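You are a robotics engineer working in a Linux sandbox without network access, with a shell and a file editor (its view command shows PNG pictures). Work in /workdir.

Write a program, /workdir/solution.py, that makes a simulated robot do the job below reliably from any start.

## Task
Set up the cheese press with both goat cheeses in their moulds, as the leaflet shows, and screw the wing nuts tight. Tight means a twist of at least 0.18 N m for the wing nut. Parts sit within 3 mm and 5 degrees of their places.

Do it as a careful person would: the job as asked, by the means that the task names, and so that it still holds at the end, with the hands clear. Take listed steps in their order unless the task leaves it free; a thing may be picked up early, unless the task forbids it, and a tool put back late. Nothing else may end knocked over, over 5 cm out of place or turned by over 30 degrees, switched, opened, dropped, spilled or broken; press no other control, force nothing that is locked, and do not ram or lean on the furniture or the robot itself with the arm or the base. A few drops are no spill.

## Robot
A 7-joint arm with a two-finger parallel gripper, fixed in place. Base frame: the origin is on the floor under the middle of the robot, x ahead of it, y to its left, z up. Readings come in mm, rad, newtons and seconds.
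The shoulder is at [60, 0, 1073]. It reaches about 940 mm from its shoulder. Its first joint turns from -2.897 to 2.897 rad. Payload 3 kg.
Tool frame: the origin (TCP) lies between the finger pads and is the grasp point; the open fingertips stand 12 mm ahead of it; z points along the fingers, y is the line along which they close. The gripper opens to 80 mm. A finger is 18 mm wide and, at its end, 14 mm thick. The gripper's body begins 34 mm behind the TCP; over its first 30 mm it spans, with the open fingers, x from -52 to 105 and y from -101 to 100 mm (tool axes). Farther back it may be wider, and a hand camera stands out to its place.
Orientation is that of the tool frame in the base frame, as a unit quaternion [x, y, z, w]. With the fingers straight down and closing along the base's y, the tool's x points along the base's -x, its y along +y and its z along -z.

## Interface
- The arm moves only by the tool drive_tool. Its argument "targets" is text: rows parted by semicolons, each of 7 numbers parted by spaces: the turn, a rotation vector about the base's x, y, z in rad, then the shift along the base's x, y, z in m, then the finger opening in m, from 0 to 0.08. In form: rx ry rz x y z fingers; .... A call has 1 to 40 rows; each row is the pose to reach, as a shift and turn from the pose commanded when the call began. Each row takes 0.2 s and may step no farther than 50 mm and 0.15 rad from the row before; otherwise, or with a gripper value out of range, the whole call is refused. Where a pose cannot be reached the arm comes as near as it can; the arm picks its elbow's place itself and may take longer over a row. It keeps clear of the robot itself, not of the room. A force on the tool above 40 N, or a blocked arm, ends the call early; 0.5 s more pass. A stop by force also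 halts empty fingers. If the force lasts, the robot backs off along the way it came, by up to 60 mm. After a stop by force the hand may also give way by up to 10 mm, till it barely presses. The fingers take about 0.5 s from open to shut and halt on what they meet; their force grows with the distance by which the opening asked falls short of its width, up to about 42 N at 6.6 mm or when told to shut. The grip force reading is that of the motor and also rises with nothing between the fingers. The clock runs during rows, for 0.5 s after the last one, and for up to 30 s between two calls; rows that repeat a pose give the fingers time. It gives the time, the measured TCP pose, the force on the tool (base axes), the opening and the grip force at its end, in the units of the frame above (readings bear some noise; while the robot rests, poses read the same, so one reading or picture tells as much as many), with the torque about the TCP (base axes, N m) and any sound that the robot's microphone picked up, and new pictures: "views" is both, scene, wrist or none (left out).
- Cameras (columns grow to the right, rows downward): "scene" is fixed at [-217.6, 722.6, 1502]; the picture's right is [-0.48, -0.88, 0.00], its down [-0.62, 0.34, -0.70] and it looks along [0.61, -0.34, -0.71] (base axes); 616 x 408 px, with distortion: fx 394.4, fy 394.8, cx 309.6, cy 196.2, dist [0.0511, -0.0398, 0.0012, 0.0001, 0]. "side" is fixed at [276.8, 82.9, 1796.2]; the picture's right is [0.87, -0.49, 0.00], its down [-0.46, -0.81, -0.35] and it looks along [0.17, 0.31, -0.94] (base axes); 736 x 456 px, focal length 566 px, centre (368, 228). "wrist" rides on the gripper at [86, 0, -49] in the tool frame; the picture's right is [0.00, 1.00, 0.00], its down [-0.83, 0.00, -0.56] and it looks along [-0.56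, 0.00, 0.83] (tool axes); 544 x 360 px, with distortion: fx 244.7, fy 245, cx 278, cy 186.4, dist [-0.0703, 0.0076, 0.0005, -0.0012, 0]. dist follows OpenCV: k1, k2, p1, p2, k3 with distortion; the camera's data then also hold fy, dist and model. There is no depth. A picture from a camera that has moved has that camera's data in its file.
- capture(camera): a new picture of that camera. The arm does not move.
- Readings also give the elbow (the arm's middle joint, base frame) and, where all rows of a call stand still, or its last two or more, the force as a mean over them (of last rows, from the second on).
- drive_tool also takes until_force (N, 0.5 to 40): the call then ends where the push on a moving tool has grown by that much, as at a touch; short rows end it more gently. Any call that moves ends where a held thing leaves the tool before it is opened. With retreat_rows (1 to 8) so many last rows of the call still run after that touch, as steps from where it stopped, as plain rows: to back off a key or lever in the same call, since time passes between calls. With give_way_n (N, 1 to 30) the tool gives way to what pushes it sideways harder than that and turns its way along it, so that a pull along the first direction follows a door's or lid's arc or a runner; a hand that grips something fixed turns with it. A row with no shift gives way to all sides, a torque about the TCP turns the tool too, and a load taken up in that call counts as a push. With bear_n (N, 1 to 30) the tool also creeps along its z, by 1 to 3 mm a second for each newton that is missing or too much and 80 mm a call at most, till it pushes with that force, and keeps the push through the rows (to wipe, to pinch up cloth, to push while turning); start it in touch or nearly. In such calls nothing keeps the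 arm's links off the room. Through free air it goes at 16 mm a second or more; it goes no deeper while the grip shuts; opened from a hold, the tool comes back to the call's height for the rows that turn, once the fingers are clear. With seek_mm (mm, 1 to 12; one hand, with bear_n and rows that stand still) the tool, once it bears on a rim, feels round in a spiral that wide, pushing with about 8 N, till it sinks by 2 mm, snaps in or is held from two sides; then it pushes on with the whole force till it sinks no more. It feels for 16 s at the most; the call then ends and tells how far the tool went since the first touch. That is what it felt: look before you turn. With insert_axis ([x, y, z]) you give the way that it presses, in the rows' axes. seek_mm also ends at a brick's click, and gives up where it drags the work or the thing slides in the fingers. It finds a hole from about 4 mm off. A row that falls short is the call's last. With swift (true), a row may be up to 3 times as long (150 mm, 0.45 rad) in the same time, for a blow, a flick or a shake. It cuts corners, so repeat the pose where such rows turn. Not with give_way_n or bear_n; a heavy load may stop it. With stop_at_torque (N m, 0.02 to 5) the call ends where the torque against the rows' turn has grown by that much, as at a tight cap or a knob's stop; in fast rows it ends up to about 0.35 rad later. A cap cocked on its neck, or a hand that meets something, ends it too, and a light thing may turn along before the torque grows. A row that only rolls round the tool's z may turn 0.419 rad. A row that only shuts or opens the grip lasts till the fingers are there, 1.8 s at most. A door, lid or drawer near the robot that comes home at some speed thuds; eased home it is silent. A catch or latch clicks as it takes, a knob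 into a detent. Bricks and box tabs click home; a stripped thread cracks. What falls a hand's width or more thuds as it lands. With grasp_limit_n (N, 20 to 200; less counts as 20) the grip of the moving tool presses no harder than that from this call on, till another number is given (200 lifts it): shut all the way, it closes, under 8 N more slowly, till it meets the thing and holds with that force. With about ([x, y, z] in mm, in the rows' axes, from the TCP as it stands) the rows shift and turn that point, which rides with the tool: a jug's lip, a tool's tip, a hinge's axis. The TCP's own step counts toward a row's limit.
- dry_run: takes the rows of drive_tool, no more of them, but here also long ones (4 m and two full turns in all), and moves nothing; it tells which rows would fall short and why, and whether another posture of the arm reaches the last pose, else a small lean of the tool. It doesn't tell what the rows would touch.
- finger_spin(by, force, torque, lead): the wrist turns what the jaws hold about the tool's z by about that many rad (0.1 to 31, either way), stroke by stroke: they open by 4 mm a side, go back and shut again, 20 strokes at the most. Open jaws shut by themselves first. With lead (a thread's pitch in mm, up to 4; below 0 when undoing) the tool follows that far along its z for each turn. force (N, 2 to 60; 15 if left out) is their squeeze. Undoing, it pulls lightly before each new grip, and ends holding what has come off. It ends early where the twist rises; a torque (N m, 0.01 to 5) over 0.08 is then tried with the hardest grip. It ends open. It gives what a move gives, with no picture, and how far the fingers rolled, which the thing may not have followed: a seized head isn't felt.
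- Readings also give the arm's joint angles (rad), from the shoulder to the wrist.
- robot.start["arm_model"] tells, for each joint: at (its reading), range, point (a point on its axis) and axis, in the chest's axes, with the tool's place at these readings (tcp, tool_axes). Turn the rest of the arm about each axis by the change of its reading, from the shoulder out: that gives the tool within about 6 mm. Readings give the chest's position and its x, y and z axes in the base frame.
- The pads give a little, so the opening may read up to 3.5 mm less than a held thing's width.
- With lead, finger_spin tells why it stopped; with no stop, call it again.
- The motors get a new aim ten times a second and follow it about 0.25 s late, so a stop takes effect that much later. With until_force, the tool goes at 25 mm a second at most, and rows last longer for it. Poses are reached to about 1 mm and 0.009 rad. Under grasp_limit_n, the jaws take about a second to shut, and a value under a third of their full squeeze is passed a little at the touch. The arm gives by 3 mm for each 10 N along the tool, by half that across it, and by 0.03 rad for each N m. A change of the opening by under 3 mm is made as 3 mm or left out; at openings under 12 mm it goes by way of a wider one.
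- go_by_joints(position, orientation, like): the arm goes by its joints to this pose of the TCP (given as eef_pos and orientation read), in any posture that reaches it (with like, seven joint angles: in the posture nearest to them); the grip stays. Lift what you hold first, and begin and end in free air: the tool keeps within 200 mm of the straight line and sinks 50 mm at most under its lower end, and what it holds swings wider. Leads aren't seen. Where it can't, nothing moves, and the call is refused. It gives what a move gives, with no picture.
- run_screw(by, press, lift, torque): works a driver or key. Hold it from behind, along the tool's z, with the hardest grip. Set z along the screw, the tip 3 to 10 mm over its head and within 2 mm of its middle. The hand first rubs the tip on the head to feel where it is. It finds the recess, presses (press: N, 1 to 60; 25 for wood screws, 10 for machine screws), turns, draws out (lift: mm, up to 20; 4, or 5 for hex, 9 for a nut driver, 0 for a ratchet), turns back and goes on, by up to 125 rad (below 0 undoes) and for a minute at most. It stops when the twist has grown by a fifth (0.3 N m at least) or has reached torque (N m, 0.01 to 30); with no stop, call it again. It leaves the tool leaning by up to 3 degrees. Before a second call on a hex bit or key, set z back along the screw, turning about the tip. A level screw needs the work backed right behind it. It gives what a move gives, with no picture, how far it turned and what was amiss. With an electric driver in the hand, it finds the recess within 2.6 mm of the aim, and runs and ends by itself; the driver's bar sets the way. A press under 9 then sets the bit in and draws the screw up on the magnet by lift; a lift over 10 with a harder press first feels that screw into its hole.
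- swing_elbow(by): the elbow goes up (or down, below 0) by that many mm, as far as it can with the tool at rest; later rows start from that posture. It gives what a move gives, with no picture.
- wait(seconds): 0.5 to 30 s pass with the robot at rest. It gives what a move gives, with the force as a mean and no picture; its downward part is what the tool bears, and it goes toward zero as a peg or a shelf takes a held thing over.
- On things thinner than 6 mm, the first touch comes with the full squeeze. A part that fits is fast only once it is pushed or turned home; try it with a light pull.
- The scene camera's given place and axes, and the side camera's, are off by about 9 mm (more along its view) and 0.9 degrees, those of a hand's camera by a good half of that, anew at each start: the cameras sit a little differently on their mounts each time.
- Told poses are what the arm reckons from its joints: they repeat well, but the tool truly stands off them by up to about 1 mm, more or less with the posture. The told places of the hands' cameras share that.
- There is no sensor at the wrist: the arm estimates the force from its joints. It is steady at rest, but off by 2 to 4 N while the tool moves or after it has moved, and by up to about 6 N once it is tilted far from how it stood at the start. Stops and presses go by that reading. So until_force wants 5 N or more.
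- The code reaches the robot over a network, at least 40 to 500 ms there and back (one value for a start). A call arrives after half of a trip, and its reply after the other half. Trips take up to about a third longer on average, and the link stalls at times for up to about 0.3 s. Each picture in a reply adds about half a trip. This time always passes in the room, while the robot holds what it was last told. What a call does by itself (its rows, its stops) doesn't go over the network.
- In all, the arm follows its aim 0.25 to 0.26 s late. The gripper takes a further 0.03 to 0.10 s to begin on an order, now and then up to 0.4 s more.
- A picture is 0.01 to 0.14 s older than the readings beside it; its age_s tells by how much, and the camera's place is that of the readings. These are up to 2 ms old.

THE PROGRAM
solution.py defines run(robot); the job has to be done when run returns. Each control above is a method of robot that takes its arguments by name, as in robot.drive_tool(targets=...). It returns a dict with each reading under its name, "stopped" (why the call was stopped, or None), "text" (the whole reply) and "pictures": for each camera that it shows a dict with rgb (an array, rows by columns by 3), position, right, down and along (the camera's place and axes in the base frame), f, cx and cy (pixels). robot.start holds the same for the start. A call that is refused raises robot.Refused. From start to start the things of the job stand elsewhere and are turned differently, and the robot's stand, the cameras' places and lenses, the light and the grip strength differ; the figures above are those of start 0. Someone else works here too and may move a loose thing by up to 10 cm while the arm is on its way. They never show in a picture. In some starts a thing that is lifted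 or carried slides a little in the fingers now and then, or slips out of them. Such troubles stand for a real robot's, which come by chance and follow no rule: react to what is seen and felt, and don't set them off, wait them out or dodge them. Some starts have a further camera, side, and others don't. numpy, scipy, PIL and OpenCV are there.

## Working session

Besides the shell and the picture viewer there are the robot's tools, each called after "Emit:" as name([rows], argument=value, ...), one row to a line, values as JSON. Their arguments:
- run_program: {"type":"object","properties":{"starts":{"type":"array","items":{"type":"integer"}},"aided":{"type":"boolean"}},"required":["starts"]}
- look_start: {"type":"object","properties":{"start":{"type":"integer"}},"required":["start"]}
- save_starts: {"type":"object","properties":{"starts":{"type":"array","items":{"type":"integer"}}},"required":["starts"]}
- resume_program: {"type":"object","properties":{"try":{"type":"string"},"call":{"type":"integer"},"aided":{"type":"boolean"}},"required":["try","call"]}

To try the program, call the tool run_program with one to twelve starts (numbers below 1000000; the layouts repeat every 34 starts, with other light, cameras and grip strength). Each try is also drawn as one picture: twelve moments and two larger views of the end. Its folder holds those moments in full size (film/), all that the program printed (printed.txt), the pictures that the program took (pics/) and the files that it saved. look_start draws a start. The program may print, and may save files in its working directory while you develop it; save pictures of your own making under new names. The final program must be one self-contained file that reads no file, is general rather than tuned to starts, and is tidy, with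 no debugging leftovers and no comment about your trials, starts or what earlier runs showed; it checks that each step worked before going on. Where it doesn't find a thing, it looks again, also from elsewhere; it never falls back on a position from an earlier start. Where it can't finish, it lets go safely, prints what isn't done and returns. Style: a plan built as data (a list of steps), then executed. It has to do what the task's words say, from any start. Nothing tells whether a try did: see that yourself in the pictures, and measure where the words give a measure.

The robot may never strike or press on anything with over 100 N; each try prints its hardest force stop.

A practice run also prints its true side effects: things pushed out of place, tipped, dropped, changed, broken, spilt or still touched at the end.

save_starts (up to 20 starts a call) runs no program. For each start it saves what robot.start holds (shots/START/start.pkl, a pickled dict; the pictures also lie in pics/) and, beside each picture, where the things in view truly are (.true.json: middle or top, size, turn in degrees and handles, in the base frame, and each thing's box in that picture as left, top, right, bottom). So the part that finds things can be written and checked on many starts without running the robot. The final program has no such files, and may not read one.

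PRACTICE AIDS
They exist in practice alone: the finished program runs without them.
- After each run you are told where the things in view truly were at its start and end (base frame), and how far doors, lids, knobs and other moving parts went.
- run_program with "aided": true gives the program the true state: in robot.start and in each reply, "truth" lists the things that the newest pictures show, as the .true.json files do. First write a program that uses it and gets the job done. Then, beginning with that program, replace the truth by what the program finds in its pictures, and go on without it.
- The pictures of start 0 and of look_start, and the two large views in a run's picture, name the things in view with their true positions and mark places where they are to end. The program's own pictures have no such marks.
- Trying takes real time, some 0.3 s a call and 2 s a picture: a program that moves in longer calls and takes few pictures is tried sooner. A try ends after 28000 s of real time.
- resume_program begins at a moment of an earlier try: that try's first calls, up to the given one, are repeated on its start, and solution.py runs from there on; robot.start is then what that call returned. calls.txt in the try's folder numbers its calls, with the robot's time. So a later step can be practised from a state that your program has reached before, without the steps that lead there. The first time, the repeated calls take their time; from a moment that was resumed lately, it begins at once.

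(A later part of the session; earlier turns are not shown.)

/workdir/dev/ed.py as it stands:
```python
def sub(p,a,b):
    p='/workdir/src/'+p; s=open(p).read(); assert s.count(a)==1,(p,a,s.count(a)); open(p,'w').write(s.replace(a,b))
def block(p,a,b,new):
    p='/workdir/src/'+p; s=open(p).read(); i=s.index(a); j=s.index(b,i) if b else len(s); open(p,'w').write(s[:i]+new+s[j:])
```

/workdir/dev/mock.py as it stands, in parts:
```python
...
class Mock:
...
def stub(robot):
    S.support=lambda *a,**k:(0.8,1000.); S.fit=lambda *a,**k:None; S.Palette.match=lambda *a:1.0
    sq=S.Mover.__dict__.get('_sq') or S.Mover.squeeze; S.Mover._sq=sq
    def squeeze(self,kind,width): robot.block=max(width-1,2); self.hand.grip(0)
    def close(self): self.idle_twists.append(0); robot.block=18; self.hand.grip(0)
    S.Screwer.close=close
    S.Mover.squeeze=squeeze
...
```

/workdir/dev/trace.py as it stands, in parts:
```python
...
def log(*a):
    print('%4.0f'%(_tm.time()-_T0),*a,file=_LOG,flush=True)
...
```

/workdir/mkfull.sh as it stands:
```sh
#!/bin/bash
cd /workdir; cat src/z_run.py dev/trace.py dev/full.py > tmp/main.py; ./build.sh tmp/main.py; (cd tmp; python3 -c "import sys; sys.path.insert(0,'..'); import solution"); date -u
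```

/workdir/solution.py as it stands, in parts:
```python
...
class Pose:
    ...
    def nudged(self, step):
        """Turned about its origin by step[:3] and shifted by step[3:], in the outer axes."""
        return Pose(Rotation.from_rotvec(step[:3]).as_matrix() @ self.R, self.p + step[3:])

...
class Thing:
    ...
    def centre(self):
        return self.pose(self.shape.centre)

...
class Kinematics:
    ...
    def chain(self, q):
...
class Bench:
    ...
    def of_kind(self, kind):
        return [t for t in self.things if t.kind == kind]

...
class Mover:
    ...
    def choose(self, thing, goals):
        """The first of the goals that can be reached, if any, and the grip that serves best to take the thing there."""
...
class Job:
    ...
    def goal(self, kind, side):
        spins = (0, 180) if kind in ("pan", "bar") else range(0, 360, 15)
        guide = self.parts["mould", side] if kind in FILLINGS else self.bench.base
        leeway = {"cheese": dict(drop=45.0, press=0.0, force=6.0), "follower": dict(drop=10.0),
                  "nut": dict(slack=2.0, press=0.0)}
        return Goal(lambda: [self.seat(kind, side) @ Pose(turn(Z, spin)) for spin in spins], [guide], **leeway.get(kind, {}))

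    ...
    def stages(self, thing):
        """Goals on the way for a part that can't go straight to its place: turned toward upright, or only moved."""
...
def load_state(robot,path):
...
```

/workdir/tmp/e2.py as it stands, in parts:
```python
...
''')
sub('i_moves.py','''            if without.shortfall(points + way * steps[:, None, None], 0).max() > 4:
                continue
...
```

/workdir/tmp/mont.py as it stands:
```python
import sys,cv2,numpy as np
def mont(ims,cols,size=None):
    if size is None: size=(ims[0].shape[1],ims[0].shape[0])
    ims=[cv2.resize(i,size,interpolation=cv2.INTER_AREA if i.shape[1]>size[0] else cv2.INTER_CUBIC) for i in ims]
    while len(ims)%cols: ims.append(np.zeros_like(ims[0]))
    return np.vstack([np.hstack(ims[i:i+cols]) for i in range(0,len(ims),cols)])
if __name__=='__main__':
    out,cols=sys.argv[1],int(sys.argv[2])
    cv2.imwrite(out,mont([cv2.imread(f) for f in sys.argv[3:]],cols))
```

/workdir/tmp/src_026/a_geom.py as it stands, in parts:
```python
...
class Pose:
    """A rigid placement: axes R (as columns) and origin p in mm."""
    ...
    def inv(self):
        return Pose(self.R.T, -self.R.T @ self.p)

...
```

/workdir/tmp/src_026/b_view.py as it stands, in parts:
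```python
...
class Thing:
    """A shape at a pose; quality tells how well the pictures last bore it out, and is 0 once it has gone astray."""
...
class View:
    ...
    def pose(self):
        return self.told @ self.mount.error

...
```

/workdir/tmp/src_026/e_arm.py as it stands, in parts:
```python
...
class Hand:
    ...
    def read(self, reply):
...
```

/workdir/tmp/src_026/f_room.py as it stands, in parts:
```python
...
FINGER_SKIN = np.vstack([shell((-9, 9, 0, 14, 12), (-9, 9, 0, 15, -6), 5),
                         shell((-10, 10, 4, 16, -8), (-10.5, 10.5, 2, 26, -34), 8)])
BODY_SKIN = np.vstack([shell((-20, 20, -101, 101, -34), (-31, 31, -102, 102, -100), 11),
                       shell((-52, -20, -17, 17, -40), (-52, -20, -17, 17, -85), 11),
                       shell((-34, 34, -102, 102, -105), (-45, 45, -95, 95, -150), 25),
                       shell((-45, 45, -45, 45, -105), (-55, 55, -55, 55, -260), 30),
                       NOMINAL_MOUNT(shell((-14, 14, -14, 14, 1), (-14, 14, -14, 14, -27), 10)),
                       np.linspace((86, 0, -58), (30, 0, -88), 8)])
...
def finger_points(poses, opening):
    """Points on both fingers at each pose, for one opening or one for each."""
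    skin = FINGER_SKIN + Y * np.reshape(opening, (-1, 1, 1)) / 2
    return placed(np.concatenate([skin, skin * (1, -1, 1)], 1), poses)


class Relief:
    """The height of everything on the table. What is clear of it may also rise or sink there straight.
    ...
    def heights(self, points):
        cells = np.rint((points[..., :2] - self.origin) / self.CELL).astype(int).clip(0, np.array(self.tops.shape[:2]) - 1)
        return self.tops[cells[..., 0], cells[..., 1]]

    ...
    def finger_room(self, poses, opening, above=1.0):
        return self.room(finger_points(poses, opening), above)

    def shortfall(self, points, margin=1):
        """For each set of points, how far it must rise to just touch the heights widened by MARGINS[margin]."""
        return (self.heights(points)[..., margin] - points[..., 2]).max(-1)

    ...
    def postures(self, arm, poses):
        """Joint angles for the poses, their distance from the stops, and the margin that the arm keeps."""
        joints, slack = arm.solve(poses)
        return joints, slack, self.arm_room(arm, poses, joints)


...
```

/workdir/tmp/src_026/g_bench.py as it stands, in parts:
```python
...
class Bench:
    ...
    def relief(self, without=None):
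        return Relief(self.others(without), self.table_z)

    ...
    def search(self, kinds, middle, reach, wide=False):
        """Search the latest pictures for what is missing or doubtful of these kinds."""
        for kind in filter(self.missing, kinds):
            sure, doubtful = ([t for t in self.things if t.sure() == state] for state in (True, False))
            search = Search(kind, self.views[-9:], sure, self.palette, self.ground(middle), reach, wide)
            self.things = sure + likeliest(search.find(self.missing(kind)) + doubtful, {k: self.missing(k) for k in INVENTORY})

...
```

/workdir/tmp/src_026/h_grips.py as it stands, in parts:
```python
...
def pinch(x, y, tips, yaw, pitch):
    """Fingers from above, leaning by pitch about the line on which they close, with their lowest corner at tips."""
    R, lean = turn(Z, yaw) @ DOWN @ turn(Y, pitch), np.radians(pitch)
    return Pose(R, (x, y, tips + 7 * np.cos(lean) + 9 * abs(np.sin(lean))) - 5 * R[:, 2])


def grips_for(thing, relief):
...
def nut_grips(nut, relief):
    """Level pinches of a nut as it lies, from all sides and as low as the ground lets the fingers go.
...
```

```bash
cd /workdir && cat > tmp/m1.py <<'EOF'
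import sys,resource; sys.path.insert(0,'/workdir/dev')
from lib import *
S=pickle.load(open('runs/026_start24/state_129.pkl','rb'))
th=[]
for k,R,p,q,_ in S['things']:
    t=Thing(k,Pose(R,p)); t.quality=q; th.append(t)
nut=min([t for t in th if t.kind=='nut'],key=lambda t:abs(t.pose.p[1]+341))
rs=lambda:resource.getrusage(resource.RUSAGE_SELF).ru_maxrss//1024
print(rs())
rel=Relief([t for t in th if t is not nut],740); print(rs(),rel.tops.shape)
t0=time.time(); g=nut_grips(nut,rel); print(len(g),rs(),time.time()-t0,len(nut.shape.points),len(FINGER_SKIN),len(BODY_SKIN))
EOF
python3 tmp/m1.py; dmesg 2>/dev/null | tail -5; cat /sys/fs/cgroup/memory.max /sys/fs/cgroup/memory.events 2>/dev/null; ls -la runs/026_start28/tape.pkl
```

```text
91
99 (335, 577, 8)
2934 402 1.894392967224121 428 153 929
-rw-r--r-- 1 agent agent 67326184 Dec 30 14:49 runs/026_start28/tape.pkl
```

```bash
cd /workdir && cat > tmp/m2.py <<'EOF'
import sys,resource; sys.path.insert(0,'/workdir/dev')
from mock import *
rs=lambda:resource.getrusage(resource.RUSAGE_SELF).ru_maxrss//1024
def state(run,n):
    P=f'/workdir/runs/{run}/state_{n}.pkl'; st=pickle.load(open(P,'rb'))['start']
    robot=Mock(st); stub(robot); rec,job,_=S.load_state(robot,P); return job
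if __name__=='__main__':
    job=state('026_start24',129); b=job.bench
    nut=min(b.of_kind('nut'),key=lambda t:abs(t.pose.p[1]+341))
    c=nut.centre(); nut.pose=nut.pose.nudged(np.r_[np.radians([0.1,16.5,-0.4]),0,0,0]); nut.pose.p+=np.array([612.6,-341,756.8])-nut.centre()
    print(rs()); t=time.time()
    g,grip=job.mover.choose(nut,S.chain([job.goal('nut',-1)],job.stages(nut)))
    print(rs(),time.time()-t,g.guides,grip.width)
EOF
python3 tmp/m2.py; ls /tmp | head -20; ps aux --sort=-rss | head -8 | cut -c1-160; ulimit -a | head -20; ls -la --time-style=full-iso runs/026_start*/printed.txt runs/026_start*/solution.py | awk '{print $7,$9}' | sort
```

```text
91
409 2.060163736343384 [<solution.Thing object at 0x7fadb97f9e80>] 44.791347387125256
bash_jobs.1000
bash_tool_d8dd9bf7-2801-4628-a7b6-31d2eb00b445
USER       PID %CPU %MEM    VSZ   RSS TTY      STAT START   TIME COMMAND
root         1  0.3  0.3  66392 13776 ?        S<Ll 03:27   2:26 /process_api --firecracker-init --addr 0.0.0.0:2024 --max-ws-buffer-size 32768 --block-local-co
agent     8490  0.0  0.1   7112  4224 ?        R    15:14   0:00 ps aux --sort=-rss
agent      433  0.0  0.0   6080  3592 ?        Ss   03:27   0:00 bash /dev/fd/3
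agent     8492  0.0  0.0   7696  3380 ?        S    15:14   0:00 cut -c1-160
agent     8481  0.0  0.0   6080  3328 ?        S    15:14   0:00 bash /dev/fd/3
agent     8491  0.0  0.0   7696  3248 ?        S    15:14   0:00 head -8
real-time non-blocking time  (microseconds, -R) unlimited
core file size              (blocks, -c) 0
data seg size               (kbytes, -d) unlimited
scheduling priority                 (-e) 0
file size                   (blocks, -f) unlimited
pending signals                     (-i) 15873
max locked memory           (kbytes, -l) 8192
max memory size             (kbytes, -m) unlimited
open files                          (-n) 20000
pipe size                (512 bytes, -p) 8
POSIX message queues         (bytes, -q) 819200
real-time priority                  (-r) 0
stack size                  (kbytes, -s) 8192
cpu time                   (seconds, -t) unlimited
max user processes                  (-u) 15873
virtual memory              (kbytes, -v) unlimited
file locks                          (-x) unlimited
14:32:13.643937918 runs/026_start22/solution.py
14:32:13.904916382 runs/026_start26/solution.py
14:32:13.942109332 runs/026_start11/solution.py
14:32:14.169535098 runs/026_start27/solution.py
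14:32:34.313250103 runs/026_start32/solution.py
14:32:38.626195776 runs/026_start25/solution.py
14:32:38.838458670 runs/026_start30/solution.py
14:32:38.991422948 runs/026_start31/solution.py
14:33:00.748922105 runs/026_start28/solution.py
14:33:02.164078857 runs/026_start33/solution.py
14:33:07.138402143 runs/026_start24/solution.py
14:33:07.252658163 runs/026_start23/solution.py
14:38:33.609380375 runs/026_start24/printed.txt
14:44:39.502044979 runs/026_start33/printed.txt
14:45:43.302699016 runs/026_start23/printed.txt
14:49:14.430654996 runs/026_start28/printed.txt
14:51:48.885451878 runs/026_start32/printed.txt
14:52:28.061450118 runs/026_start25/printed.txt
14:52:40.325449568 runs/026_start22/printed.txt
14:53:07.405448351 runs/026_start26/printed.txt
14:54:05.681445734 runs/026_start27/printed.txt
14:55:30.293441934 runs/026_start30/printed.txt
14:57:21.189436954 runs/026_start11/printed.txt
14:57:26.857436700 runs/026_start31/printed.txt
```

```bash
cd /workdir && grep -v '#' runs/026_start23/log.txt | sed -n '/wing nut on the left/,$p' | cut -c1-170 | head -42; echo; sed -n '/lay the bar/,$p' runs/026_start33/log.txt | cut -c1-170 | head -48
```

```text
 551 STEP set a wing nut on the left rod call 127
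 570 INSPECT nut True q0.84 [577.2 -44.7 756.6] d[2.5 0.0 -1.6] r[-0.2 15.4 0.9] tilt 90 roll -17 err[0.2 -0.7 -0.4] tilt 90.3/90
 571 CHOOSE nut final w45 o65 c4.8  lean 0
 578 REFIT nut q0.85 d[0.1 -0.0 0.3] r[0.6 0.3 -0.3] err[0.3 -0.7 -0.3] tilt 90.9/90
 593 SETBACK the hand was stopped on its way (stopped in row 4: the held thing left the tool; the commanded pose is now the measured one)
 593 STEP free the hand call 144
 596 STEP set a wing nut on the left rod call 146
 610 REFOUND nut q0.00 [546.2 -9.9 752.0] tilt 77 roll -28
 624 INSPECT nut True q0.80 [546.2 -9.3 751.6] d[0.0 0.8 -1.0] r[2.5 1.2 0.5] tilt 74 roll -27 err[0.2 -0.3 -0.4] tilt 73.8/75
 632 INSPECT nut True q0.81 [698.4 -28.2 749.4] d[0.3 0.2 -0.6] r[-1.8 0.2 -1.0] tilt 90 roll 0 err[0.4 -0.2 0.4] tilt 89.5/90
 634 CHOOSE nut final w46 o66 c1.8  lean 5
 640 REFIT nut q0.84 d[-0.2 0.0 -0.3] r[0.4 -0.5 0.3] err[0.3 -0.2 0.0] tilt 90.1/90
 660 EXAM q0.81 d[-1.1 -1.3 -1.6] r[-0.5 0.6 2.6]
 660 REFIT base None d[0.0 0.0 0.0] r[0.0 0.0 0.0] err[0.6 -0.8 0.0] tilt 0.0/0
 673 EXAM q0.81 d[-0.6 -0.0 -0.8] r[0.5 -1.3 0.2]
 673 REFIT base None d[0.0 0.0 0.0] r[0.0 0.0 0.0] err[0.6 -0.8 0.0] tilt 0.0/0
 678 LETGO gap 2.0 lean 85
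 682 REFIT nut q0.81 d[0.0 0.4 0.8] r[0.6 1.0 0.1] err[0.9 -0.7 0.9] tilt 1.2/0
 682 SEATED nut -1 True q0.81 [-0.3 0.2 0.8] tilt 1.2
 682 STEP set a wing nut on the right rod call 168
 696 INSPECT nut True q0.83 [546.2 -9.4 751.7] d[0.0 -0.1 0.2] r[-0.2 0.0 -0.1] tilt 74 roll -27 err[0.2 -1.4 -0.3] tilt 74.0/75
 698 NOCHOICE nut
 698 SETBACK the nut lies where the fingers can't take it
 698 STEP free the hand call 170
 702 STEP set a wing nut on the right rod call 172
 708 INSPECT nut True q0.81 [546.2 -9.4 751.8] d[0.1 0.0 -0.0] r[0.3 -0.2 0.1] tilt 74 roll -28 err[0.2 -1.4 -0.2] tilt 73.8/75
 710 NOCHOICE nut
 710 SETBACK the nut lies where the fingers can't take it
 710 STEP free the hand call 174
 714 STEP set a wing nut on the right rod call 176
 720 INSPECT nut True q0.80 [546.2 -9.1 751.5] d[-0.0 0.3 -0.3] r[0.1 0.0 0.2] tilt 74 roll -28 err[0.2 -1.1 -0.5] tilt 73.7/75
 722 NOCHOICE nut
 722 SETBACK the nut lies where the fingers can't take it
 722 STEP free the hand call 178
 726 STEP set a wing nut on the right rod call 180
 733 INSPECT nut True q0.81 [546.2 -9.6 752.0] d[0.0 -0.5 0.6] r[-0.3 -0.1 -0.1] tilt 74 roll -28 err[0.2 -1.6 -0.0] tilt 74.0/75
 735 NOCHOICE nut
 735 SETBACK the nut lies where the fingers can't take it
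 735 STEP free the hand call 182
 739 STEP set a wing nut on the right rod call 184
 745 INSPECT nut True q0.82 [546.2 -9.3 751.7] d[-0.1 0.3 -0.4] r[0.1 0.3 -0.1] tilt 74 roll -27 err[0.2 -1.3 -0.3] tilt 73.8/75
 747 NOCHOICE nut

 499 STEP lay the bar over the rods call 118
 503 #119 drive 16 {'views': 'wrist'} t335 [411.6 717.2 872.8] F[-0.8 -0.4 0.2] M0.18 w79.9 g0.1 q3 0.17 q7 0.04 
 508 #120 drive 22 {'views': 'wrist'} t340 [429.2 715.7 874.2] F[-0.4 -0.4 0.5] M-0.01 w79.9 g0.0 q3 0.53 q7 -2.14 
 509 #121 swing  {'by': 200} t341 [429.0 715.8 874.5] F[1.1 -0.4 2.0] M0.07 w79.9 g0.0 q3 0.19 q7 -2.34 
 510 INSPECT bar True q0.88 [425.9 743.1 758.3] d[3.5 1.9 1.6] r[12.7 -6.3 1.8] tilt 28 roll -3 err[1.9 0.1 0.3] tilt 27.9/27
 522 CHOOSE bar rest w32 o46 c29.1 makeshift lean 19
 538 #123 drive 37 {'views': 'wrist'} t360 [339.0 798.7 812.6] F[-0.5 -1.5 0.9] M-0.06 w46.1 g0.0 q3 -0.33 q7 1.52 
 538 REFIT bar q0.88 d[-0.0 -0.1 -0.0] r[-0.2 0.1 0.0] err[1.9 0.0 0.3] tilt 28.1/27
 541 #124 drive 7 {'until_force': 8} t363 [338.8 800.4 766.9] F[-0.8 -0.2 1.6] M0.07 w46.1 g0.0 q3 -0.32 q7 1.57 
 544 #125 drive 17 {'until_force': 6} t366 [339.2 799.2 762.9] F[-0.8 -1.8 0.4] M0.07 w46.1 g0.0 q3 -0.30 q7 1.55 stopped in row 15: the force on the tool changed by as m
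 545 #126 drive 2  t368 [338.3 799.7 762.9] F[0.5 -1.2 1.0] M0.08 w46.1 g0.0 q3 -0.30 q7 1.55 
 547 #127 drive 2 {'grasp_limit_n': 200} t369 [338.3 799.7 762.8] F[-0.1 -0.7 1.5] M0.09 w31.3 g27.1 q3 -0.31 q7 1.56 
 556 #128 drive 5  t371 [338.3 800.0 782.9] F[-0.2 0.3 0.3] M0.08 w31.3 g27.2 q3 -0.31 q7 1.55 
 584 #129 drive 37 {'views': 'wrist'} t380 [444.7 555.1 780.6] F[-0.3 -0.5 0.7] M0.15 w13.7 g27.2 q3 -0.06 q7 -1.61 
 585 SETBACK the bar has slipped in the fingers
 585 STEP free the hand call 129
 587 #130 drive 2  t381 [444.7 555.1 780.7] F[-0.4 -0.3 0.8] M0.07 w29.9 g0.0 q3 -0.06 q7 -1.61 
 588 #131 drive 6  t383 [444.1 554.9 840.4] F[0.6 -1.6 0.0] M0.04 w29.9 g0.0 q3 -0.04 q7 -1.62 
 588 STEP lay the bar over the rods call 131
 592 #132 drive 11 {'views': 'wrist'} t386 [410.9 574.9 921.2] F[-0.6 -0.8 0.2] M0.00 w79.6 g0.0 q3 0.07 q7 -1.81 
 597 #133 drive 17 {'views': 'wrist'} t390 [318.1 532.9 920.6] F[0.3 -1.9 2.4] M0.02 w79.6 g0.0 q3 -0.17 q7 -0.05 
 601 #134 drive 12 {'views': 'wrist'} t394 [308.4 643.1 921.0] F[0.5 -1.2 0.5] M-0.01 w79.6 g0.1 q3 -0.28 q7 1.02 
 605 REFOUND bar q0.00 [346.8 590.1 757.3] tilt 12 roll -0
 609 #135 drive 4 {'views': 'wrist'} t398 [337.9 625.0 873.2] F[-1.4 0.3 0.0] M0.18 w79.6 g0.1 q3 -0.28 q7 0.97 
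 612 #136 drive 13 {'views': 'wrist'} t401 [334.3 565.3 874.8] F[0.5 0.2 0.7] M0.03 w79.6 g0.1 q3 -0.15 q7 -0.06 
 614 INSPECT bar True q0.60 [343.7 592.6 752.7] d[-1.8 6.2 -4.3] r[30.3 -11.9 0.0] tilt 20 roll 0 err[0.7 6.6 -10.3] tilt 20.5/90
 617 #137 drive 3 {'views': 'wrist'} t404 [332.3 567.6 870.7] F[-0.3 -0.8 0.3] M0.14 w79.6 g0.1 q3 -0.14 q7 -0.07 
 620 #138 drive 13 {'views': 'wrist'} t407 [376.3 606.5 867.9] F[-1.0 -1.2 0.3] M0.00 w79.6 g0.0 q3 0.03 q7 -1.07 
 622 INSPECT bar True q0.61 [349.8 591.3 751.9] d[6.2 -1.0 -0.7] r[2.2 -0.6 0.1] tilt 23 roll -0 err[6.8 5.3 -11.1] tilt 22.8/90
 628 NOCHOICE bar
 628 SETBACK the bar lies where the fingers can't take it
 628 STEP free the hand call 138
 634 #139 drive 2  t415 [376.2 606.5 867.9] F[-0.9 -1.3 0.3] M0.00 w79.6 g0.1 q3 0.03 q7 -1.07 
 635 #140 drive 3  t416 [375.7 606.5 890.3] F[-2.0 -2.0 -1.0] M0.12 w79.6 g0.0 q3 0.03 q7 -1.07 
 635 STEP lay the bar over the rods call 140
 637 #141 drive 3 {'views': 'wrist'} t418 [383.5 605.1 866.7] F[1.7 -0.6 1.0] M0.11 w79.6 g0.1 q3 0.03 q7 -1.06 
 640 #142 drive 13 {'views': 'wrist'} t421 [337.7 566.3 869.5] F[-0.4 -1.0 0.5] M0.09 w79.6 g0.0 q3 -0.15 q7 -0.07 
 640 INSPECT bar True q0.61 [348.5 591.8 751.9] d[-1.2 0.5 0.0] r[0.1 -0.0 -0.0] tilt 23 roll -0 err[5.5 5.8 -11.1] tilt 22.9/90
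 647 NOCHOICE bar
 647 SETBACK the bar lies where the fingers can't take it
 647 STEP free the hand call 142
 653 #143 drive 2  t429 [337.7 566.3 869.4] F[-0.4 -1.1 0.5] M0.10 w79.6 g0.0 q3 -0.15 q7 -0.07 
 654 #144 drive 3  t430 [337.7 566.3 890.1] F[-0.5 0.0 -1.2] M0.09 w79.6 g0.0 q3 -0.15 q7 -0.07 
 654 STEP lay the bar over the rods call 144
 656 #145 drive 3 {'views': 'wrist'} t431 [336.1 567.2 869.5] F[-1.0 -0.1 0.0] M0.03 w79.6 g0.1 q3 -0.14 q7 -0.07 
 660 #146 drive 13 {'views': 'wrist'} t435 [382.1 605.7 867.3] F[-2.9 -0.7 -0.8] M0.11 w79.6 g0.1 q3 0.03 q7 -1.06 
 661 INSPECT bar True q0.61 [349.0 591.6 751.8] d[0.5 -0.1 -0.0] r[0.3 -0.2 -0.0] tilt 23 roll -0 err[6.0 5.6 -11.2] tilt 23.2/90
 669 NOCHOICE bar
```

```bash
cd /workdir && python3 - <<'EOF'
import sys; sys.path.insert(0,'dev')
from lib import *
ims=[]
for d in ('026_start23','026_start33'):
    T=pickle.load(open(f'runs/{d}/tape.pkl','rb')); p=[r['pictures']['wrist']['rgb'] for n,k,r in T if 'wrist' in (r.get('pictures') or {})]
    ims.append(np.hstack(p[-2:])[...,::-1])
cv2.imwrite('tmp/v.png',np.vstack(ims))
EOF
```

```text
(no output)
```

View /workdir/tmp/v.png

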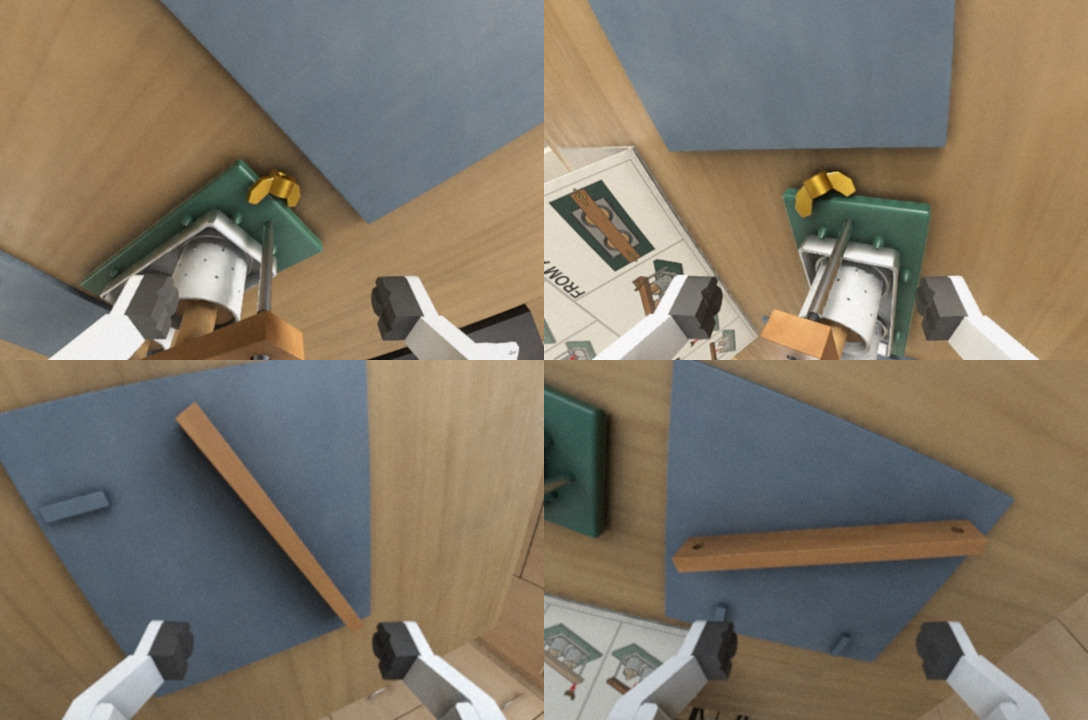

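```bash
cd /workdir && cat > tmp/m3.py <<'EOF'
import sys; sys.path.insert(0,'/workdir/tmp')
from m2 import *
np.set_printoptions(precision=2,suppress=True,linewidth=200)
job=state('026_start23',172); b=job.bench; m=job.mover
nut=min(b.of_kind('nut'),key=lambda t:t.pose.p[2]); print(nut.centre(),nut.pose(nut.shape.points)[:,2].max(),b.base.pose.inv()(nut.centre()))
around,without=b.relief(),b.relief(nut)
G=S.nut_grips(nut,without); tools=[nut.pose@g.pose for g in G]; print(len(G))
f=around.finger_room(tools,[g.opening for g in G]); print('fingers',np.unique(f,return_counts=True))
j,s,r=around.postures(b.arm,tools); print('room',np.unique(r,return_counts=True),'slack',(s>0.03).sum())
for i in np.argsort(-r-0.1*f)[:12]: print(r[i],f[i],s[i].round(2),j[i][6].round(2),tools[i].R[:,2],tools[i].p,G[i].width)
EOF
python3 tmp/m3.py; grep -h "left the tool" runs/02[46]_start*/printed.txt | sed 's/.*to \(.*\): the hand.*row \([0-9]*\).*/\1 \2/' | awk '{print $NF}' | sort -n | tr '\n' ' '; grep -c "left the tool\|did not come up\|slipped" runs/02[46]_start*/printed.txt | tr '\n' ' '
```

```text
[546.19  -9.37 751.75] 766.3077948945519 [126.54  20.23  11.68]
6
fingers (array([1.5, 4.5]), array([2, 4]))
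room (array([-1.]), array([6])) slack 6
-1.0 4.5 0.35 1.72 [ 0. -0. -1.] [547.06 -21.78 763.46] 22.675432275823027
-1.0 4.5 0.64 -1.42 [ 0.  0. -1.] [547.06 -21.78 763.46] 22.675432275823027
-1.0 4.5 0.35 1.72 [ 0. -0. -1.] [547.06 -21.78 763.46] 22.675432275823027
-1.0 4.5 0.64 -1.42 [ 0.  0. -1.] [547.06 -21.78 763.46] 22.675432275823027
-1.0 1.5 0.35 1.72 [ 0. -0. -1.] [547.06 -21.78 763.46] 22.675432275823027
-1.0 1.5 0.64 -1.42 [ 0.  0. -1.] [547.06 -21.78 763.46] 22.675432275823027
one). 3 3 3 4 4 4 4 4 5 6 6 6 6 6 7 7 8 10 11 15 19 21 runs/024_start0/printed.txt:0 runs/024_start10/printed.txt:0 runs/024_start12/printed.txt:0 runs/024_start13/printed.txt:0 runs/024_start14/printed.txt:1 runs/024_start15/printed.txt:0 runs/024_start16/printed.txt:0 runs/024_start17/printed.txt:0 runs/024_start18/printed.txt:4 runs/024_start21/printed.txt:4 runs/024_start4/printed.txt:5 runs/024_start7/printed.txt:1 runs/026_start11/printed.txt:3 runs/026_start22/printed.txt:2 runs/026_start23/printed.txt:1 runs/026_start24/printed.txt:1 runs/026_start25/printed.txt:0 runs/026_start26/printed.txt:0 runs/026_start27/printed.txt:0 runs/026_start28/printed.txt:3 runs/026_start30/printed.txt:1 runs/026_start31/printed.txt:5 runs/026_start32/printed.txt:0 runs/026_start33/printed.txt:1 
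```

```bash
cd /workdir && grep -v '#' runs/026_start30/log.txt | sed -n '/wing nut on the right/,$p' | cut -c1-150 | head -60; echo; grep -v '#' runs/026_start31/log.txt | sed -n '/stand the right mould/,/cheese into the left/p' | cut -c1-150
```

```text
 625 STEP set a wing nut on the right rod call 160
 639 INSPECT nut True q0.75 [763.5 -406.5 748.5] d[1.0 0.8 0.2] r[-0.3 1.0 -1.5] tilt 123 roll -1 err[-0.5 -0.5 0.5] tilt 122.9/123
 642 CHOOSE nut rest w46 o66 c4.4  lean 15
 646 REFIT nut q0.82 d[-0.1 -0.2 0.2] r[0.6 -0.0 0.2] err[-0.7 -0.6 0.7] tilt 123.2/123
 667 EXAM q0.75 d[-0.1 0.4 -0.2] r[-0.3 -0.4 -0.1]
 674 LETGO gap 4.2 lean 50
 689 INSPECT nut True q0.80 [653.1 -355.6 757.1] d[5.0 -2.2 -0.2] r[0.3 -0.2 -5.1] tilt 90 roll -18 err[0.1 -0.6 0.1] tilt 90.3/90
 692 CHOOSE nut final w45 o65 c4.6  lean 0
 696 REFIT nut q0.87 d[0.0 -0.0 -0.0] r[0.4 -0.0 -0.0] err[0.1 -0.6 0.0] tilt 90.7/90
 716 EXAM q0.80 d[0.0 0.8 -0.2] r[-2.6 1.0 0.1]
 716 REFIT base None d[0.0 0.0 0.0] r[0.0 0.0 0.0] err[-0.3 -0.8 0.1] tilt 0.0/0
 721 SETBACK the nut left the fingers short of its place
 721 STEP free the hand call 191
 724 STEP set a wing nut on the right rod call 193
 734 INSPECT nut True q0.71 [620.0 -187.5 869.8] d[-2.7 -0.3 -1.2] r[-1.5 -0.8 -0.3] tilt 2 roll 2 err[-0.0 -0.5 -0.2] tilt 1.7/0
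 734 SEATED nut 1 True q0.71 [-0.5 -2.8 -1.2] tilt 1.7
 742 INSPECT nut True q0.80 [620.1 -187.4 869.7] d[0.1 0.5 -0.1] r[1.6 0.2 0.1] tilt 1 roll -0 err[0.1 -0.4 -0.3] tilt 0.5/0
 742 SEATED nut 1 True q0.80 [-0.5 -2.6 -1.3] tilt 0.5
 742 STEP run the left nut down to the bar call 197
 753 INSPECT nut True q0.81 [590.1 14.8 870.3] d[0.3 1.0 -0.4] r[-0.9 2.0 178.2] tilt 1 roll -1 err[0.1 -0.2 -0.7] tilt 0.7/0
 753 SEATED nut -1 True q0.81 [-0.9 -0.4 -0.8] tilt 0.7
 753 GAP -1 7.23
 758 REFIT nut q0.84 d[0.1 -0.3 0.3] r[-0.2 -0.7 0.0] err[0.1 -0.5 -0.4] tilt 1.4/0
 893 INSPECT nut True q0.77 [589.9 14.6 863.5] d[-0.2 0.0 0.5] r[-0.6 0.6 178.2] tilt 1 roll -0 err[-0.1 -0.4 0.5] tilt 0.5/0
 893 SEATED nut -1 True q0.77 [-0.8 -0.8 -7.5] tilt 0.5
 893 GAP -1 0.46
 893 STEP run the right nut down to the bar call 244
 903 INSPECT nut True q0.72 [620.4 -187.1 869.3] d[0.1 -0.0 -0.4] r[-0.0 -1.5 -179.7] tilt 1 roll -1 err[0.4 -0.1 -0.7] tilt 1.2/0
 903 SEATED nut 1 True q0.72 [-0.7 -2.3 -1.7] tilt 1.2
 903 GAP 1 6.29
 908 REFIT nut q0.79 d[-0.1 -0.1 0.2] r[-0.2 -0.5 0.0] err[0.2 -0.2 -0.5] tilt 1.2/0
1065 INSPECT nut True q0.81 [619.8 -187.5 863.4] d[-0.4 -0.3 0.3] r[-0.5 0.9 176.9] tilt 1 roll -1 err[-0.2 -0.5 0.4] tilt 0.7/0
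1065 SEATED nut 1 True q0.81 [-0.5 -2.9 -7.7] tilt 0.7
1065 GAP 1 0.32
1065 STEP tighten the right nut call 284
1075 INSPECT nut True q0.75 [619.7 -187.6 863.4] d[-0.3 -0.1 0.1] r[0.0 0.7 -0.0] tilt 1 roll -1 err[-0.3 -0.6 0.4] tilt 0.7/0
1075 SEATED nut 1 False q0.75 [-0.4 -3.1 -7.6] tilt 0.7
1078 CHOOSE nut final w19 o39 c1.7  lean 0
1086 REFIT nut q0.84 d[0.1 -0.1 0.0] r[-0.5 -0.7 -0.1] err[-0.4 -0.6 0.4] tilt 1.1/0
1094 SETBACK the fingers closed to 33 mm on the nut, not to 19 mm
1094 STEP free the hand call 295
1097 STEP tighten the right nut call 297
1097 SEATED nut 1 False q0.75 [-0.4 -3.1 -7.6] tilt 1.1
1109 INSPECT nut True q0.78 [619.9 -187.5 863.2] d[0.3 0.3 -0.2] r[0.8 -0.2 0.4] tilt 1 roll -0 err[-0.1 -0.5 0.2] tilt 0.6/0
1109 SEATED nut 1 True q0.78 [-0.5 -2.8 -7.9] tilt 0.6
1109 GAP 1 0.14
1114 REFIT nut q0.84 d[0.1 -0.2 -0.2] r[-0.9 0.2 -0.5] err[0.0 -0.5 0.0] tilt 1.2/0
1197 TIGHT 0.46 calls 12
1203 STEP tighten the left nut call 316
1212 INSPECT nut True q0.78 [590.3 14.6 863.5] d[0.2 -0.1 0.0] r[-0.4 0.9 -0.6] tilt 1 roll -1 err[0.3 -0.4 0.5] tilt 0.9/0
1212 SEATED nut -1 True q0.78 [-0.7 -0.3 -7.5] tilt 0.9
1212 GAP -1 0.48
1219 REFIT nut q0.86 d[-0.1 -0.2 -0.2] r[-0.4 0.0 -0.1] err[0.2 -0.5 0.3] tilt 1.3/0
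1282 TIGHT 0.49 calls 10
1286 STEP check the finished press call 333
1296 SEATED pan 0 True q0.71 [0.0 -1.4 -0.2] tilt 1.0
1296 SEATED mould -1 True q0.84 [-0.0 -0.4 -0.2] tilt 1.8
1296 SEATED mould 1 True q0.83 [0.5 -0.9 0.2] tilt 1.7
1296 SEATED follower -1 True q0.88 [-0.8 -0.5 0.4] tilt 0.6
1296 SEATED follower 1 True q0.80 [-0.7 2.2 0.3] tilt 1.8

 253 STEP stand the right mould in the pan call 33
 261 INSPECT mould True q0.86 [609.6 209.7 775.7] d[-0.1 0.0 0.5] r[-0.1 0.3 -16.5] tilt 0 roll 0 err[0.6 -0.3 0.7] tilt 0.2/0
 261 CHOOSE mould final w56 o70 c1.0  lean 0
 269 REFIT mould q0.84 d[-0.1 -0.0 -0.0] r[0.0 -0.2 -1.2] err[0.4 -0.3 0.7] tilt 0.0/0
 280 SETBACK the hand was stopped on its way (stopped in row 4: the held thing left the tool; the commanded pose is now the measured one)
 280 STEP free the hand call 44
 281 STEP stand the right mould in the pan call 46
 295 REFOUND mould q0.00 [603.2 203.6 775.3] tilt 0 roll -0
 301 INSPECT mould True q0.84 [603.5 203.8 775.4] d[0.1 0.0 0.2] r[-0.3 0.2 4.7] tilt 0 roll 0 err[0.5 -0.2 0.4] tilt 0.2/0
 310 INSPECT mould True q0.86 [603.1 203.5 776.0] d[-0.4 -0.2 0.6] r[0.3 -0.1 -5.1] tilt 0 roll -0 err[0.1 -0.5 1.0] tilt 0.3/0
 311 CHOOSE mould final w56 o70 c1.0  lean 0
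 316 REFIT mould q0.82 d[0.2 -0.0 0.0] r[-0.2 -0.2 -1.1] err[0.2 -0.4 1.0] tilt 0.1/0
 328 SETBACK the hand was stopped on its way (stopped in row 6: the held thing left the tool; the commanded pose is now the measured one)
 328 STEP free the hand call 64
 330 STEP stand the right mould in the pan call 66
 347 REFOUND mould q0.00 [642.3 265.4 776.0] tilt 90 roll -7
 359 INSPECT mould True q0.95 [642.4 265.0 776.0] d[-0.0 -0.3 -0.4] r[0.4 -1.0 -0.3] tilt 90 roll -8 err[0.4 -1.0 -0.0] tilt 89.6/90
 366 INSPECT mould True q0.93 [642.4 265.3 776.0] d[-0.0 0.2 0.1] r[0.8 2.3 -0.0] tilt 90 roll -5 err[0.4 -0.7 0.0] tilt 89.7/90
 366 NOCHOICE mould
 380 REFIT mould q0.95 d[0.6 -0.0 0.8] r[-1.9 -3.3 0.0] err[1.0 -0.7 0.6] tilt 90.2/90
 395 INSPECT mould True q0.69 [625.3 305.1 773.8] d[5.4 -9.6 2.7] r[-9.8 14.8 29.8] tilt 102 roll 4 err[1.3 0.1 1.8] tilt 101.6/100
 395 CHOOSE mould final w56 o70 c0.0  lean 47
 399 REFIT mould q0.87 d[-1.7 -0.5 -1.2] r[1.5 -0.8 -2.2] err[0.7 -0.1 1.2] tilt 100.3/100
 421 EXAM q0.69 d[-1.0 0.5 0.9] r[-0.4 -0.0 0.1]
 421 REFIT base None d[0.0 0.0 0.0] r[0.0 0.0 0.0] err[1.0 -0.3 0.0] tilt 0.1/0
 426 LETGO gap 1.6 lean 55
 430 REFIT mould q0.90 d[-0.6 0.2 1.7] r[-0.0 0.4 -0.1] err[-0.9 0.0 1.6] tilt 0.4/0
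 430 SEATED mould 1 True q0.69 [-0.3 -0.4 1.7] tilt 0.4
 430 STEP put a cheese into the left mould call 102
```

```bash
cd /workdir && python3 - <<'EOF'
import glob,re
for f in sorted(glob.glob('runs/02[46]_start*/log.txt')):
    L=open(f).read().split('\n'); on=False; out=[]
    for i,l in enumerate(L):
        if 'CHOOSE' in l: on='nut final' in l; w=l.split()[4] if on else ''
        if on and ("'until_force': 8.0" in l or "'until_force': 12.0" in l):
            m=re.search(r"drive (\d+) .*: ([0-9.]+)\} t\d+ \[(.*?)\] F\[(.*?)\] M\S+ w(\S+) g(\S+) q3 \S+ q7 \S+ ?(.*)",l)
            out.append('%s%s z%s F[%s] w%s%s'%('+' if m[2]=='12.0' else '|',m[1],m[3].split()[2],m[4],m[5],' LEFT' if 'left' in m[7] else ' stop' if m[7] else ''))
        if on and 'LETGO' in l: out.append('gap'+l.split()[3]+' ln'+l.split()[5]+'\n          '); on=False
    print(f.split('/')[1][-11:].ljust(11),' '.join(out).rstrip())
EOF
```

```text
024_start0  |6 z878.8 F[0.1 -1.9 -1.2] w42.7 gap0.2 ln89
           |6 z880.2 F[1.3 4.1 6.1] w9.5 LEFT gap1.3 ln95
024_start10 
024_start12 |7 z872.8 F[-4.5 1.2 2.2] w44.8 gap0.1 ln91
           |7 z878.1 F[2.2 -1.2 -0.5] w43.4 gap-0.4 ln89
024_start13 |6 z879.4 F[0.6 0.2 3.0] w43.2 gap0.7 ln89
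           |6 z878.8 F[1.3 -1.7 -1.7] w44.7 gap-1.2 ln15
024_start14 |7 z878.9 F[0.9 -0.8 3.2] w42.6 gap0.3 ln89
           |6 z878.9 F[-2.8 -0.8 6.1] w22.4 LEFT gap0.6 ln89
024_start15 |6 z882.5 F[0.7 -1.3 1.5] w44.5 gap0.3 ln26
           |6 z878.8 F[2.9 -4.1 1.4] w42.9 gap0.2 ln95
024_start16 |6 z880.1 F[1.8 1.1 -1.6] w43.6 gap0.7 ln98
           |7 z872.3 F[-0.1 0.3 0.3] w18.4 gap0.5 ln2
024_start17 |6 z879.5 F[-0.9 4.0 -2.2] w43.1 gap0.3 ln86
           |6 z874.6 F[-1.9 2.1 2.2] w43.1 gap0.3 ln90
024_start18 |6 z880.1 F[0.2 3.6 0.3] w44.9 stop gap-0.4 ln75
           |6 z872.7 F[-1.0 -0.3 2.2] w17.9 gap0.2 ln4
024_start21 |6 z882.3 F[1.1 0.6 -5.7] w43.7 stop +8 z879.1 F[-3.4 1.5 -2.1] w43.3 gap0.7 ln89
           |6 z877.7 F[2.7 3.9 -1.5] w43.3 gap-1.0 ln90
024_start4  |7 z878.8 F[4.1 -1.7 3.2] w43.8 gap0.5 ln89
           |7 z878.3 F[1.6 -4.0 0.7] w17.6 LEFT gap0.2 ln90
024_start7  |7 z872.0 F[0.1 -2.6 0.5] w45.0 gap-0.2 ln4
           |6 z879.1 F[1.5 -1.2 -1.6] w43.5 gap-0.4 ln89
026_start11 |6 z879.3 F[0.9 3.5 -1.0] w41.7 gap0.4 ln89
           |6 z878.2 F[0.4 -1.1 -1.4] w42.3 gap-0.7 ln89
026_start22 |6 z879.3 F[-0.3 0.0 -2.6] w43.1 gap0.4 ln89
           |6 z880.1 F[1.4 -2.9 3.7] w43.4 gap0.8 ln91
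026_start23 |6 z880.0 F[1.0 4.3 1.1] w44.5 stop +7 z879.1 F[0.0 6.9 6.6] w44.5 |6 z879.3 F[0.5 3.7 5.0] w44.5 gap2.0 ln85
026_start24 
026_start25 |6 z878.9 F[2.4 3.8 2.2] w42.9 gap0.6 ln90
           |6 z878.4 F[-0.5 0.0 -1.0] w17.2 LEFT gap-0.1 ln90
026_start26 |6 z875.8 F[-0.7 -1.6 4.3] w43.3 gap1.0 ln90
           |6 z882.2 F[1.0 3.1 2.7] w43.7 stop +7 z879.2 F[1.1 3.8 2.2] w43.7 gap0.3 ln90
026_start27 |7 z879.0 F[0.9 -0.1 -1.8] w43.2 gap-0.2 ln95
           |6 z879.2 F[1.6 1.6 2.4] w43.4 gap0.2 ln84
026_start28 |7 z877.3 F[-2.0 -0.2 1.7] w43.2 stop +7 z874.7 F[0.8 17.1 3.5] w16.1 LEFT gap0.6 ln89
           |9 z895.5 F[-3.4 -1.2 2.9] w44.7 stop |9 z895.3 F[-2.0 -0.3 2.3] w44.7 stop |9 z895.2 F[-1.0 1.1 1.6] w44.7 stop |9 z894.4 F[-2.1 -0.1 1.1] w44.7 stop |9 z894.4 F[-2.6 -0.6 4.7] w44.7 stop |9 z893.4 F[-1.1 0.9 3.2] w44.7 stop |9 z892.3 F[-0.2 -1.6 3.6] w43.4 stop |9 z891.3 F[0.3 1.9 2.5] w14.3 stop
026_start30 |6 z878.7 F[-0.5 1.9 0.7] w42.8 stop gap0.6 ln89
           |6 z881.7 F[-5.2 -6.1 5.2] w4.6 LEFT
026_start31 |7 z878.5 F[-1.9 -1.1 1.2] w43.5 stop +7 z878.2 F[-5.3 1.4 10.8] w43.5 |6 z878.5 F[-0.4 -2.0 1.6] w43.5 stop +8 z878.6 F[-5.2 0.2 10.8] w43.5 |6 z879.1 F[0.6 -2.3 1.5] w43.5 stop +9 z879.1 F[0.5 -2.5 1.5] w43.4 stop |6 z875.6 F[1.9 -1.1 3.3] w43.0 gap0.9 ln88
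           |6 z873.5 F[2.2 -2.0 -0.3] w44.6 gap0.5 ln89
026_start32 |6 z878.9 F[-0.4 3.5 -1.6] w17.2 LEFT gap0.7 ln90
           |7 z881.9 F[0.4 0.1 -0.6] w42.9 stop +8 z877.0 F[-0.7 0.1 -2.0] w42.6 gap-0.9 ln90
026_start33 
```

```bash
cd /workdir && cat > tmp/e4.py <<'EOF'
import sys; sys.path.insert(0,'dev')
from ed import *
sub('i_moves.py','''            blocked = relief.shortfall(points + way * np.arange(0, 70, 10)[:, None, None], 0) > 4
            shift = way * 10 * (np.argmax(np.r_[blocked, True]) - 1)
''','''            buried = (relief.heights(points + way * np.arange(0, 70, 10)[:, None, None])[..., 0] > points[:, 2] + 4).mean(1)
            shift = way * 10 * (np.argmax(np.r_[buried > buried[0] + 0.02, True]) - 1)
''')
EOF
python3 tmp/e4.py; ./mkfull.sh; cat >> tmp/m3.py <<'EOF'
around,without=b.relief(),b.relief(nut)
print([(s.round(),round(e,2)) for s,e in m.escapes(nut,without)])
G=S.grips_for(nut,without); tools=[nut.pose@g.pose for g in G]; print(len(G))
f=around.finger_room(tools,[g.opening for g in G]); print('fingers',np.unique(f,return_counts=True))
j,s,r=around.postures(b.arm,tools); print('room',np.unique(r,return_counts=True),'slack',(s>0.03).sum())
tips=[S.pinch(*nut.centre()[:2],762,yaw,pitch) for yaw in range(0,360,15) for pitch in (0,-15,-25,-30,20,40,50)]
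print(around.postures(b.arm,tips)[2].reshape(24,-1).T)
print(around.shortfall(S.finger_points(tips,0)).reshape(24,-1).T.round())
print(without.shortfall(S.finger_points(tips,0)).reshape(24,-1).T.round())
EOF
python3 tmp/m3.py
```

```text
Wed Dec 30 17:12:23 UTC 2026
121 1.9792020320892334 None
0 2.427570104598999 121
[(array([60.,  0.,  0.]), np.float64(0.15)), (array([-35., -20.,   0.]), np.float64(0.0)), (array([ 21., -21.,   0.]), np.float64(0.15)), (array([ 35., -20.,   0.]), np.float64(0.18)), (array([ 58., -16.,   0.]), np.float64(0.15))]
6
fingers (array([1.5, 4.5]), array([2, 4]))
room (array([-1.]), array([6])) slack 6
[[-1.  -1.  -1.  -1.  -1.  -1.  -1.  -1.  -1.  -1.  -1.  -1.  -1.  -1.  -1.  -1.  -1.  -1.  -1.  -1.  -1.  -1.  -1.  -1. ]
 [-1.  -1.  -1.  -1.  -1.  -1.  -1.  -1.  -1.  -1.  -1.  -1.  -1.  -1.  -1.  -1.  -1.  -1.  -1.  -1.  -1.  -1.  -1.  -1. ]
 [-1.  -1.  -1.  -1.  -1.  -1.  -1.  -1.  -1.  -1.  -1.  -1.  -1.  -1.  -1.  -1.  -1.  -1.  -1.  -1.  -1.  -1.  -1.  -1. ]
 [-1.  -1.  -1.  -1.  -1.  -1.  -1.  -1.  -1.  -1.  -1.  -1.  -1.  -1.  -1.  -1.  -1.  -1.  -1.  -1.  -1.  -1.  -1.  -1. ]
 [-1.  -1.  -1.  -1.  -1.  -1.  -1.  -1.  -1.  -1.  -1.  -1.  -1.  -1.  -1.  -1.  -1.  -1.  -1.  -1.  -1.   0.   3.   1.5]
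 [ 1.5 -1.  -1.  -1.  -1.  -1.  -1.  -1.  -1.  -1.  -1.  -1.  -1.  -1.  -1.  -1.   1.5  6.   4.5  4.5  4.5  4.5  4.5  4.5]
 [ 3.  -1.  -1.  -1.  -1.  -1.  -1.  -1.  -1.  -1.  -1.  -1.  -1.  -1.  -1.   1.5  9.   9.   9.   9.   9.   9.   9.   9. ]]
[[88. 88. 88. 88. 88. 88. 88. 88. 88. 88. 88. 88. 88. 88. 88. 88. 88. 88. 88. 88. 88. 88. 88. 88.]
 [88. 88. 88. 86. 86. 85. 84. 84. 84. 84. 84. 85. 85. 86. 87. 88. 88. 88. 88. 80. 80. 80. 84. 88.]
 [88. 88. 88. 86. 84. 83. 83. 81. 81. 81. 81. 83. 84. 85. 86. 88. 88. 88. 84. 80. 80. 80. 80. 84.]
 [88. 88. 88. 86. 84. 82. 82. 79. 79. 79. 79. 82. 84. 86. 88. 88. 88. 84. 81. 80. 80. 80. 81. 84.]
 [84. 85. 87. 88. 88. 88. 84. 80. 80. 80. 84. 88. 88. 88. 88. 87. 85. 84. 82. 82. 82. 82. 82. 84.]
 [83. 85. 88. 88. 88. 85. 81. 78. 78. 78. 81. 81. 85. 88. 88. 85. 83. 83. 80. 77. 77. 77. 80. 80.]
 [81. 88. 88. 88. 85. 83. 85. 81. 80. 80. 81. 85. 85. 88. 88. 88. 85. 81. 78. 78. 75. 75. 78. 81.]]
[[88. 88. 88. 88. 88. 88. 88. 88. 88. 88. 88. 88. 88. 88. 88. 88. 88. 88. 88. 88. 88. 88. 88. 88.]
 [88. 88. 88. 86. 86. 85. 84. 84. 84. 84. 84. 85. 85. 86. 87. 88. 88. 88. 88. 80. 80. 80. 84. 88.]
 [88. 88. 88. 86. 84. 83. 83. 81. 81. 81. 81. 83. 84. 85. 86. 88. 88. 88. 84. 80. 80. 80. 80. 84.]
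 [88. 88. 88. 86. 84. 82. 82. 79. 79. 79. 79. 82. 84. 86. 88. 88. 88. 84. 81. 80. 80. 80. 81. 84.]
 [84. 85. 87. 88. 88. 88. 84. 80. 80. 80. 84. 88. 88. 88. 88. 87. 85. 84. 82. 82. 82. 82. 82. 84.]
 [83. 85. 88. 88. 88. 85. 81. 78. 78. 78. 81. 81. 85. 88. 88. 85. 83. 83. 80. 77. 77. 77. 80. 80.]
 [81. 88. 88. 88. 85. 83. 85. 81. 80. 80. 81. 85. 85. 88. 88. 88. 85. 81. 78. 78. 75. 75. 78. 81.]]
```

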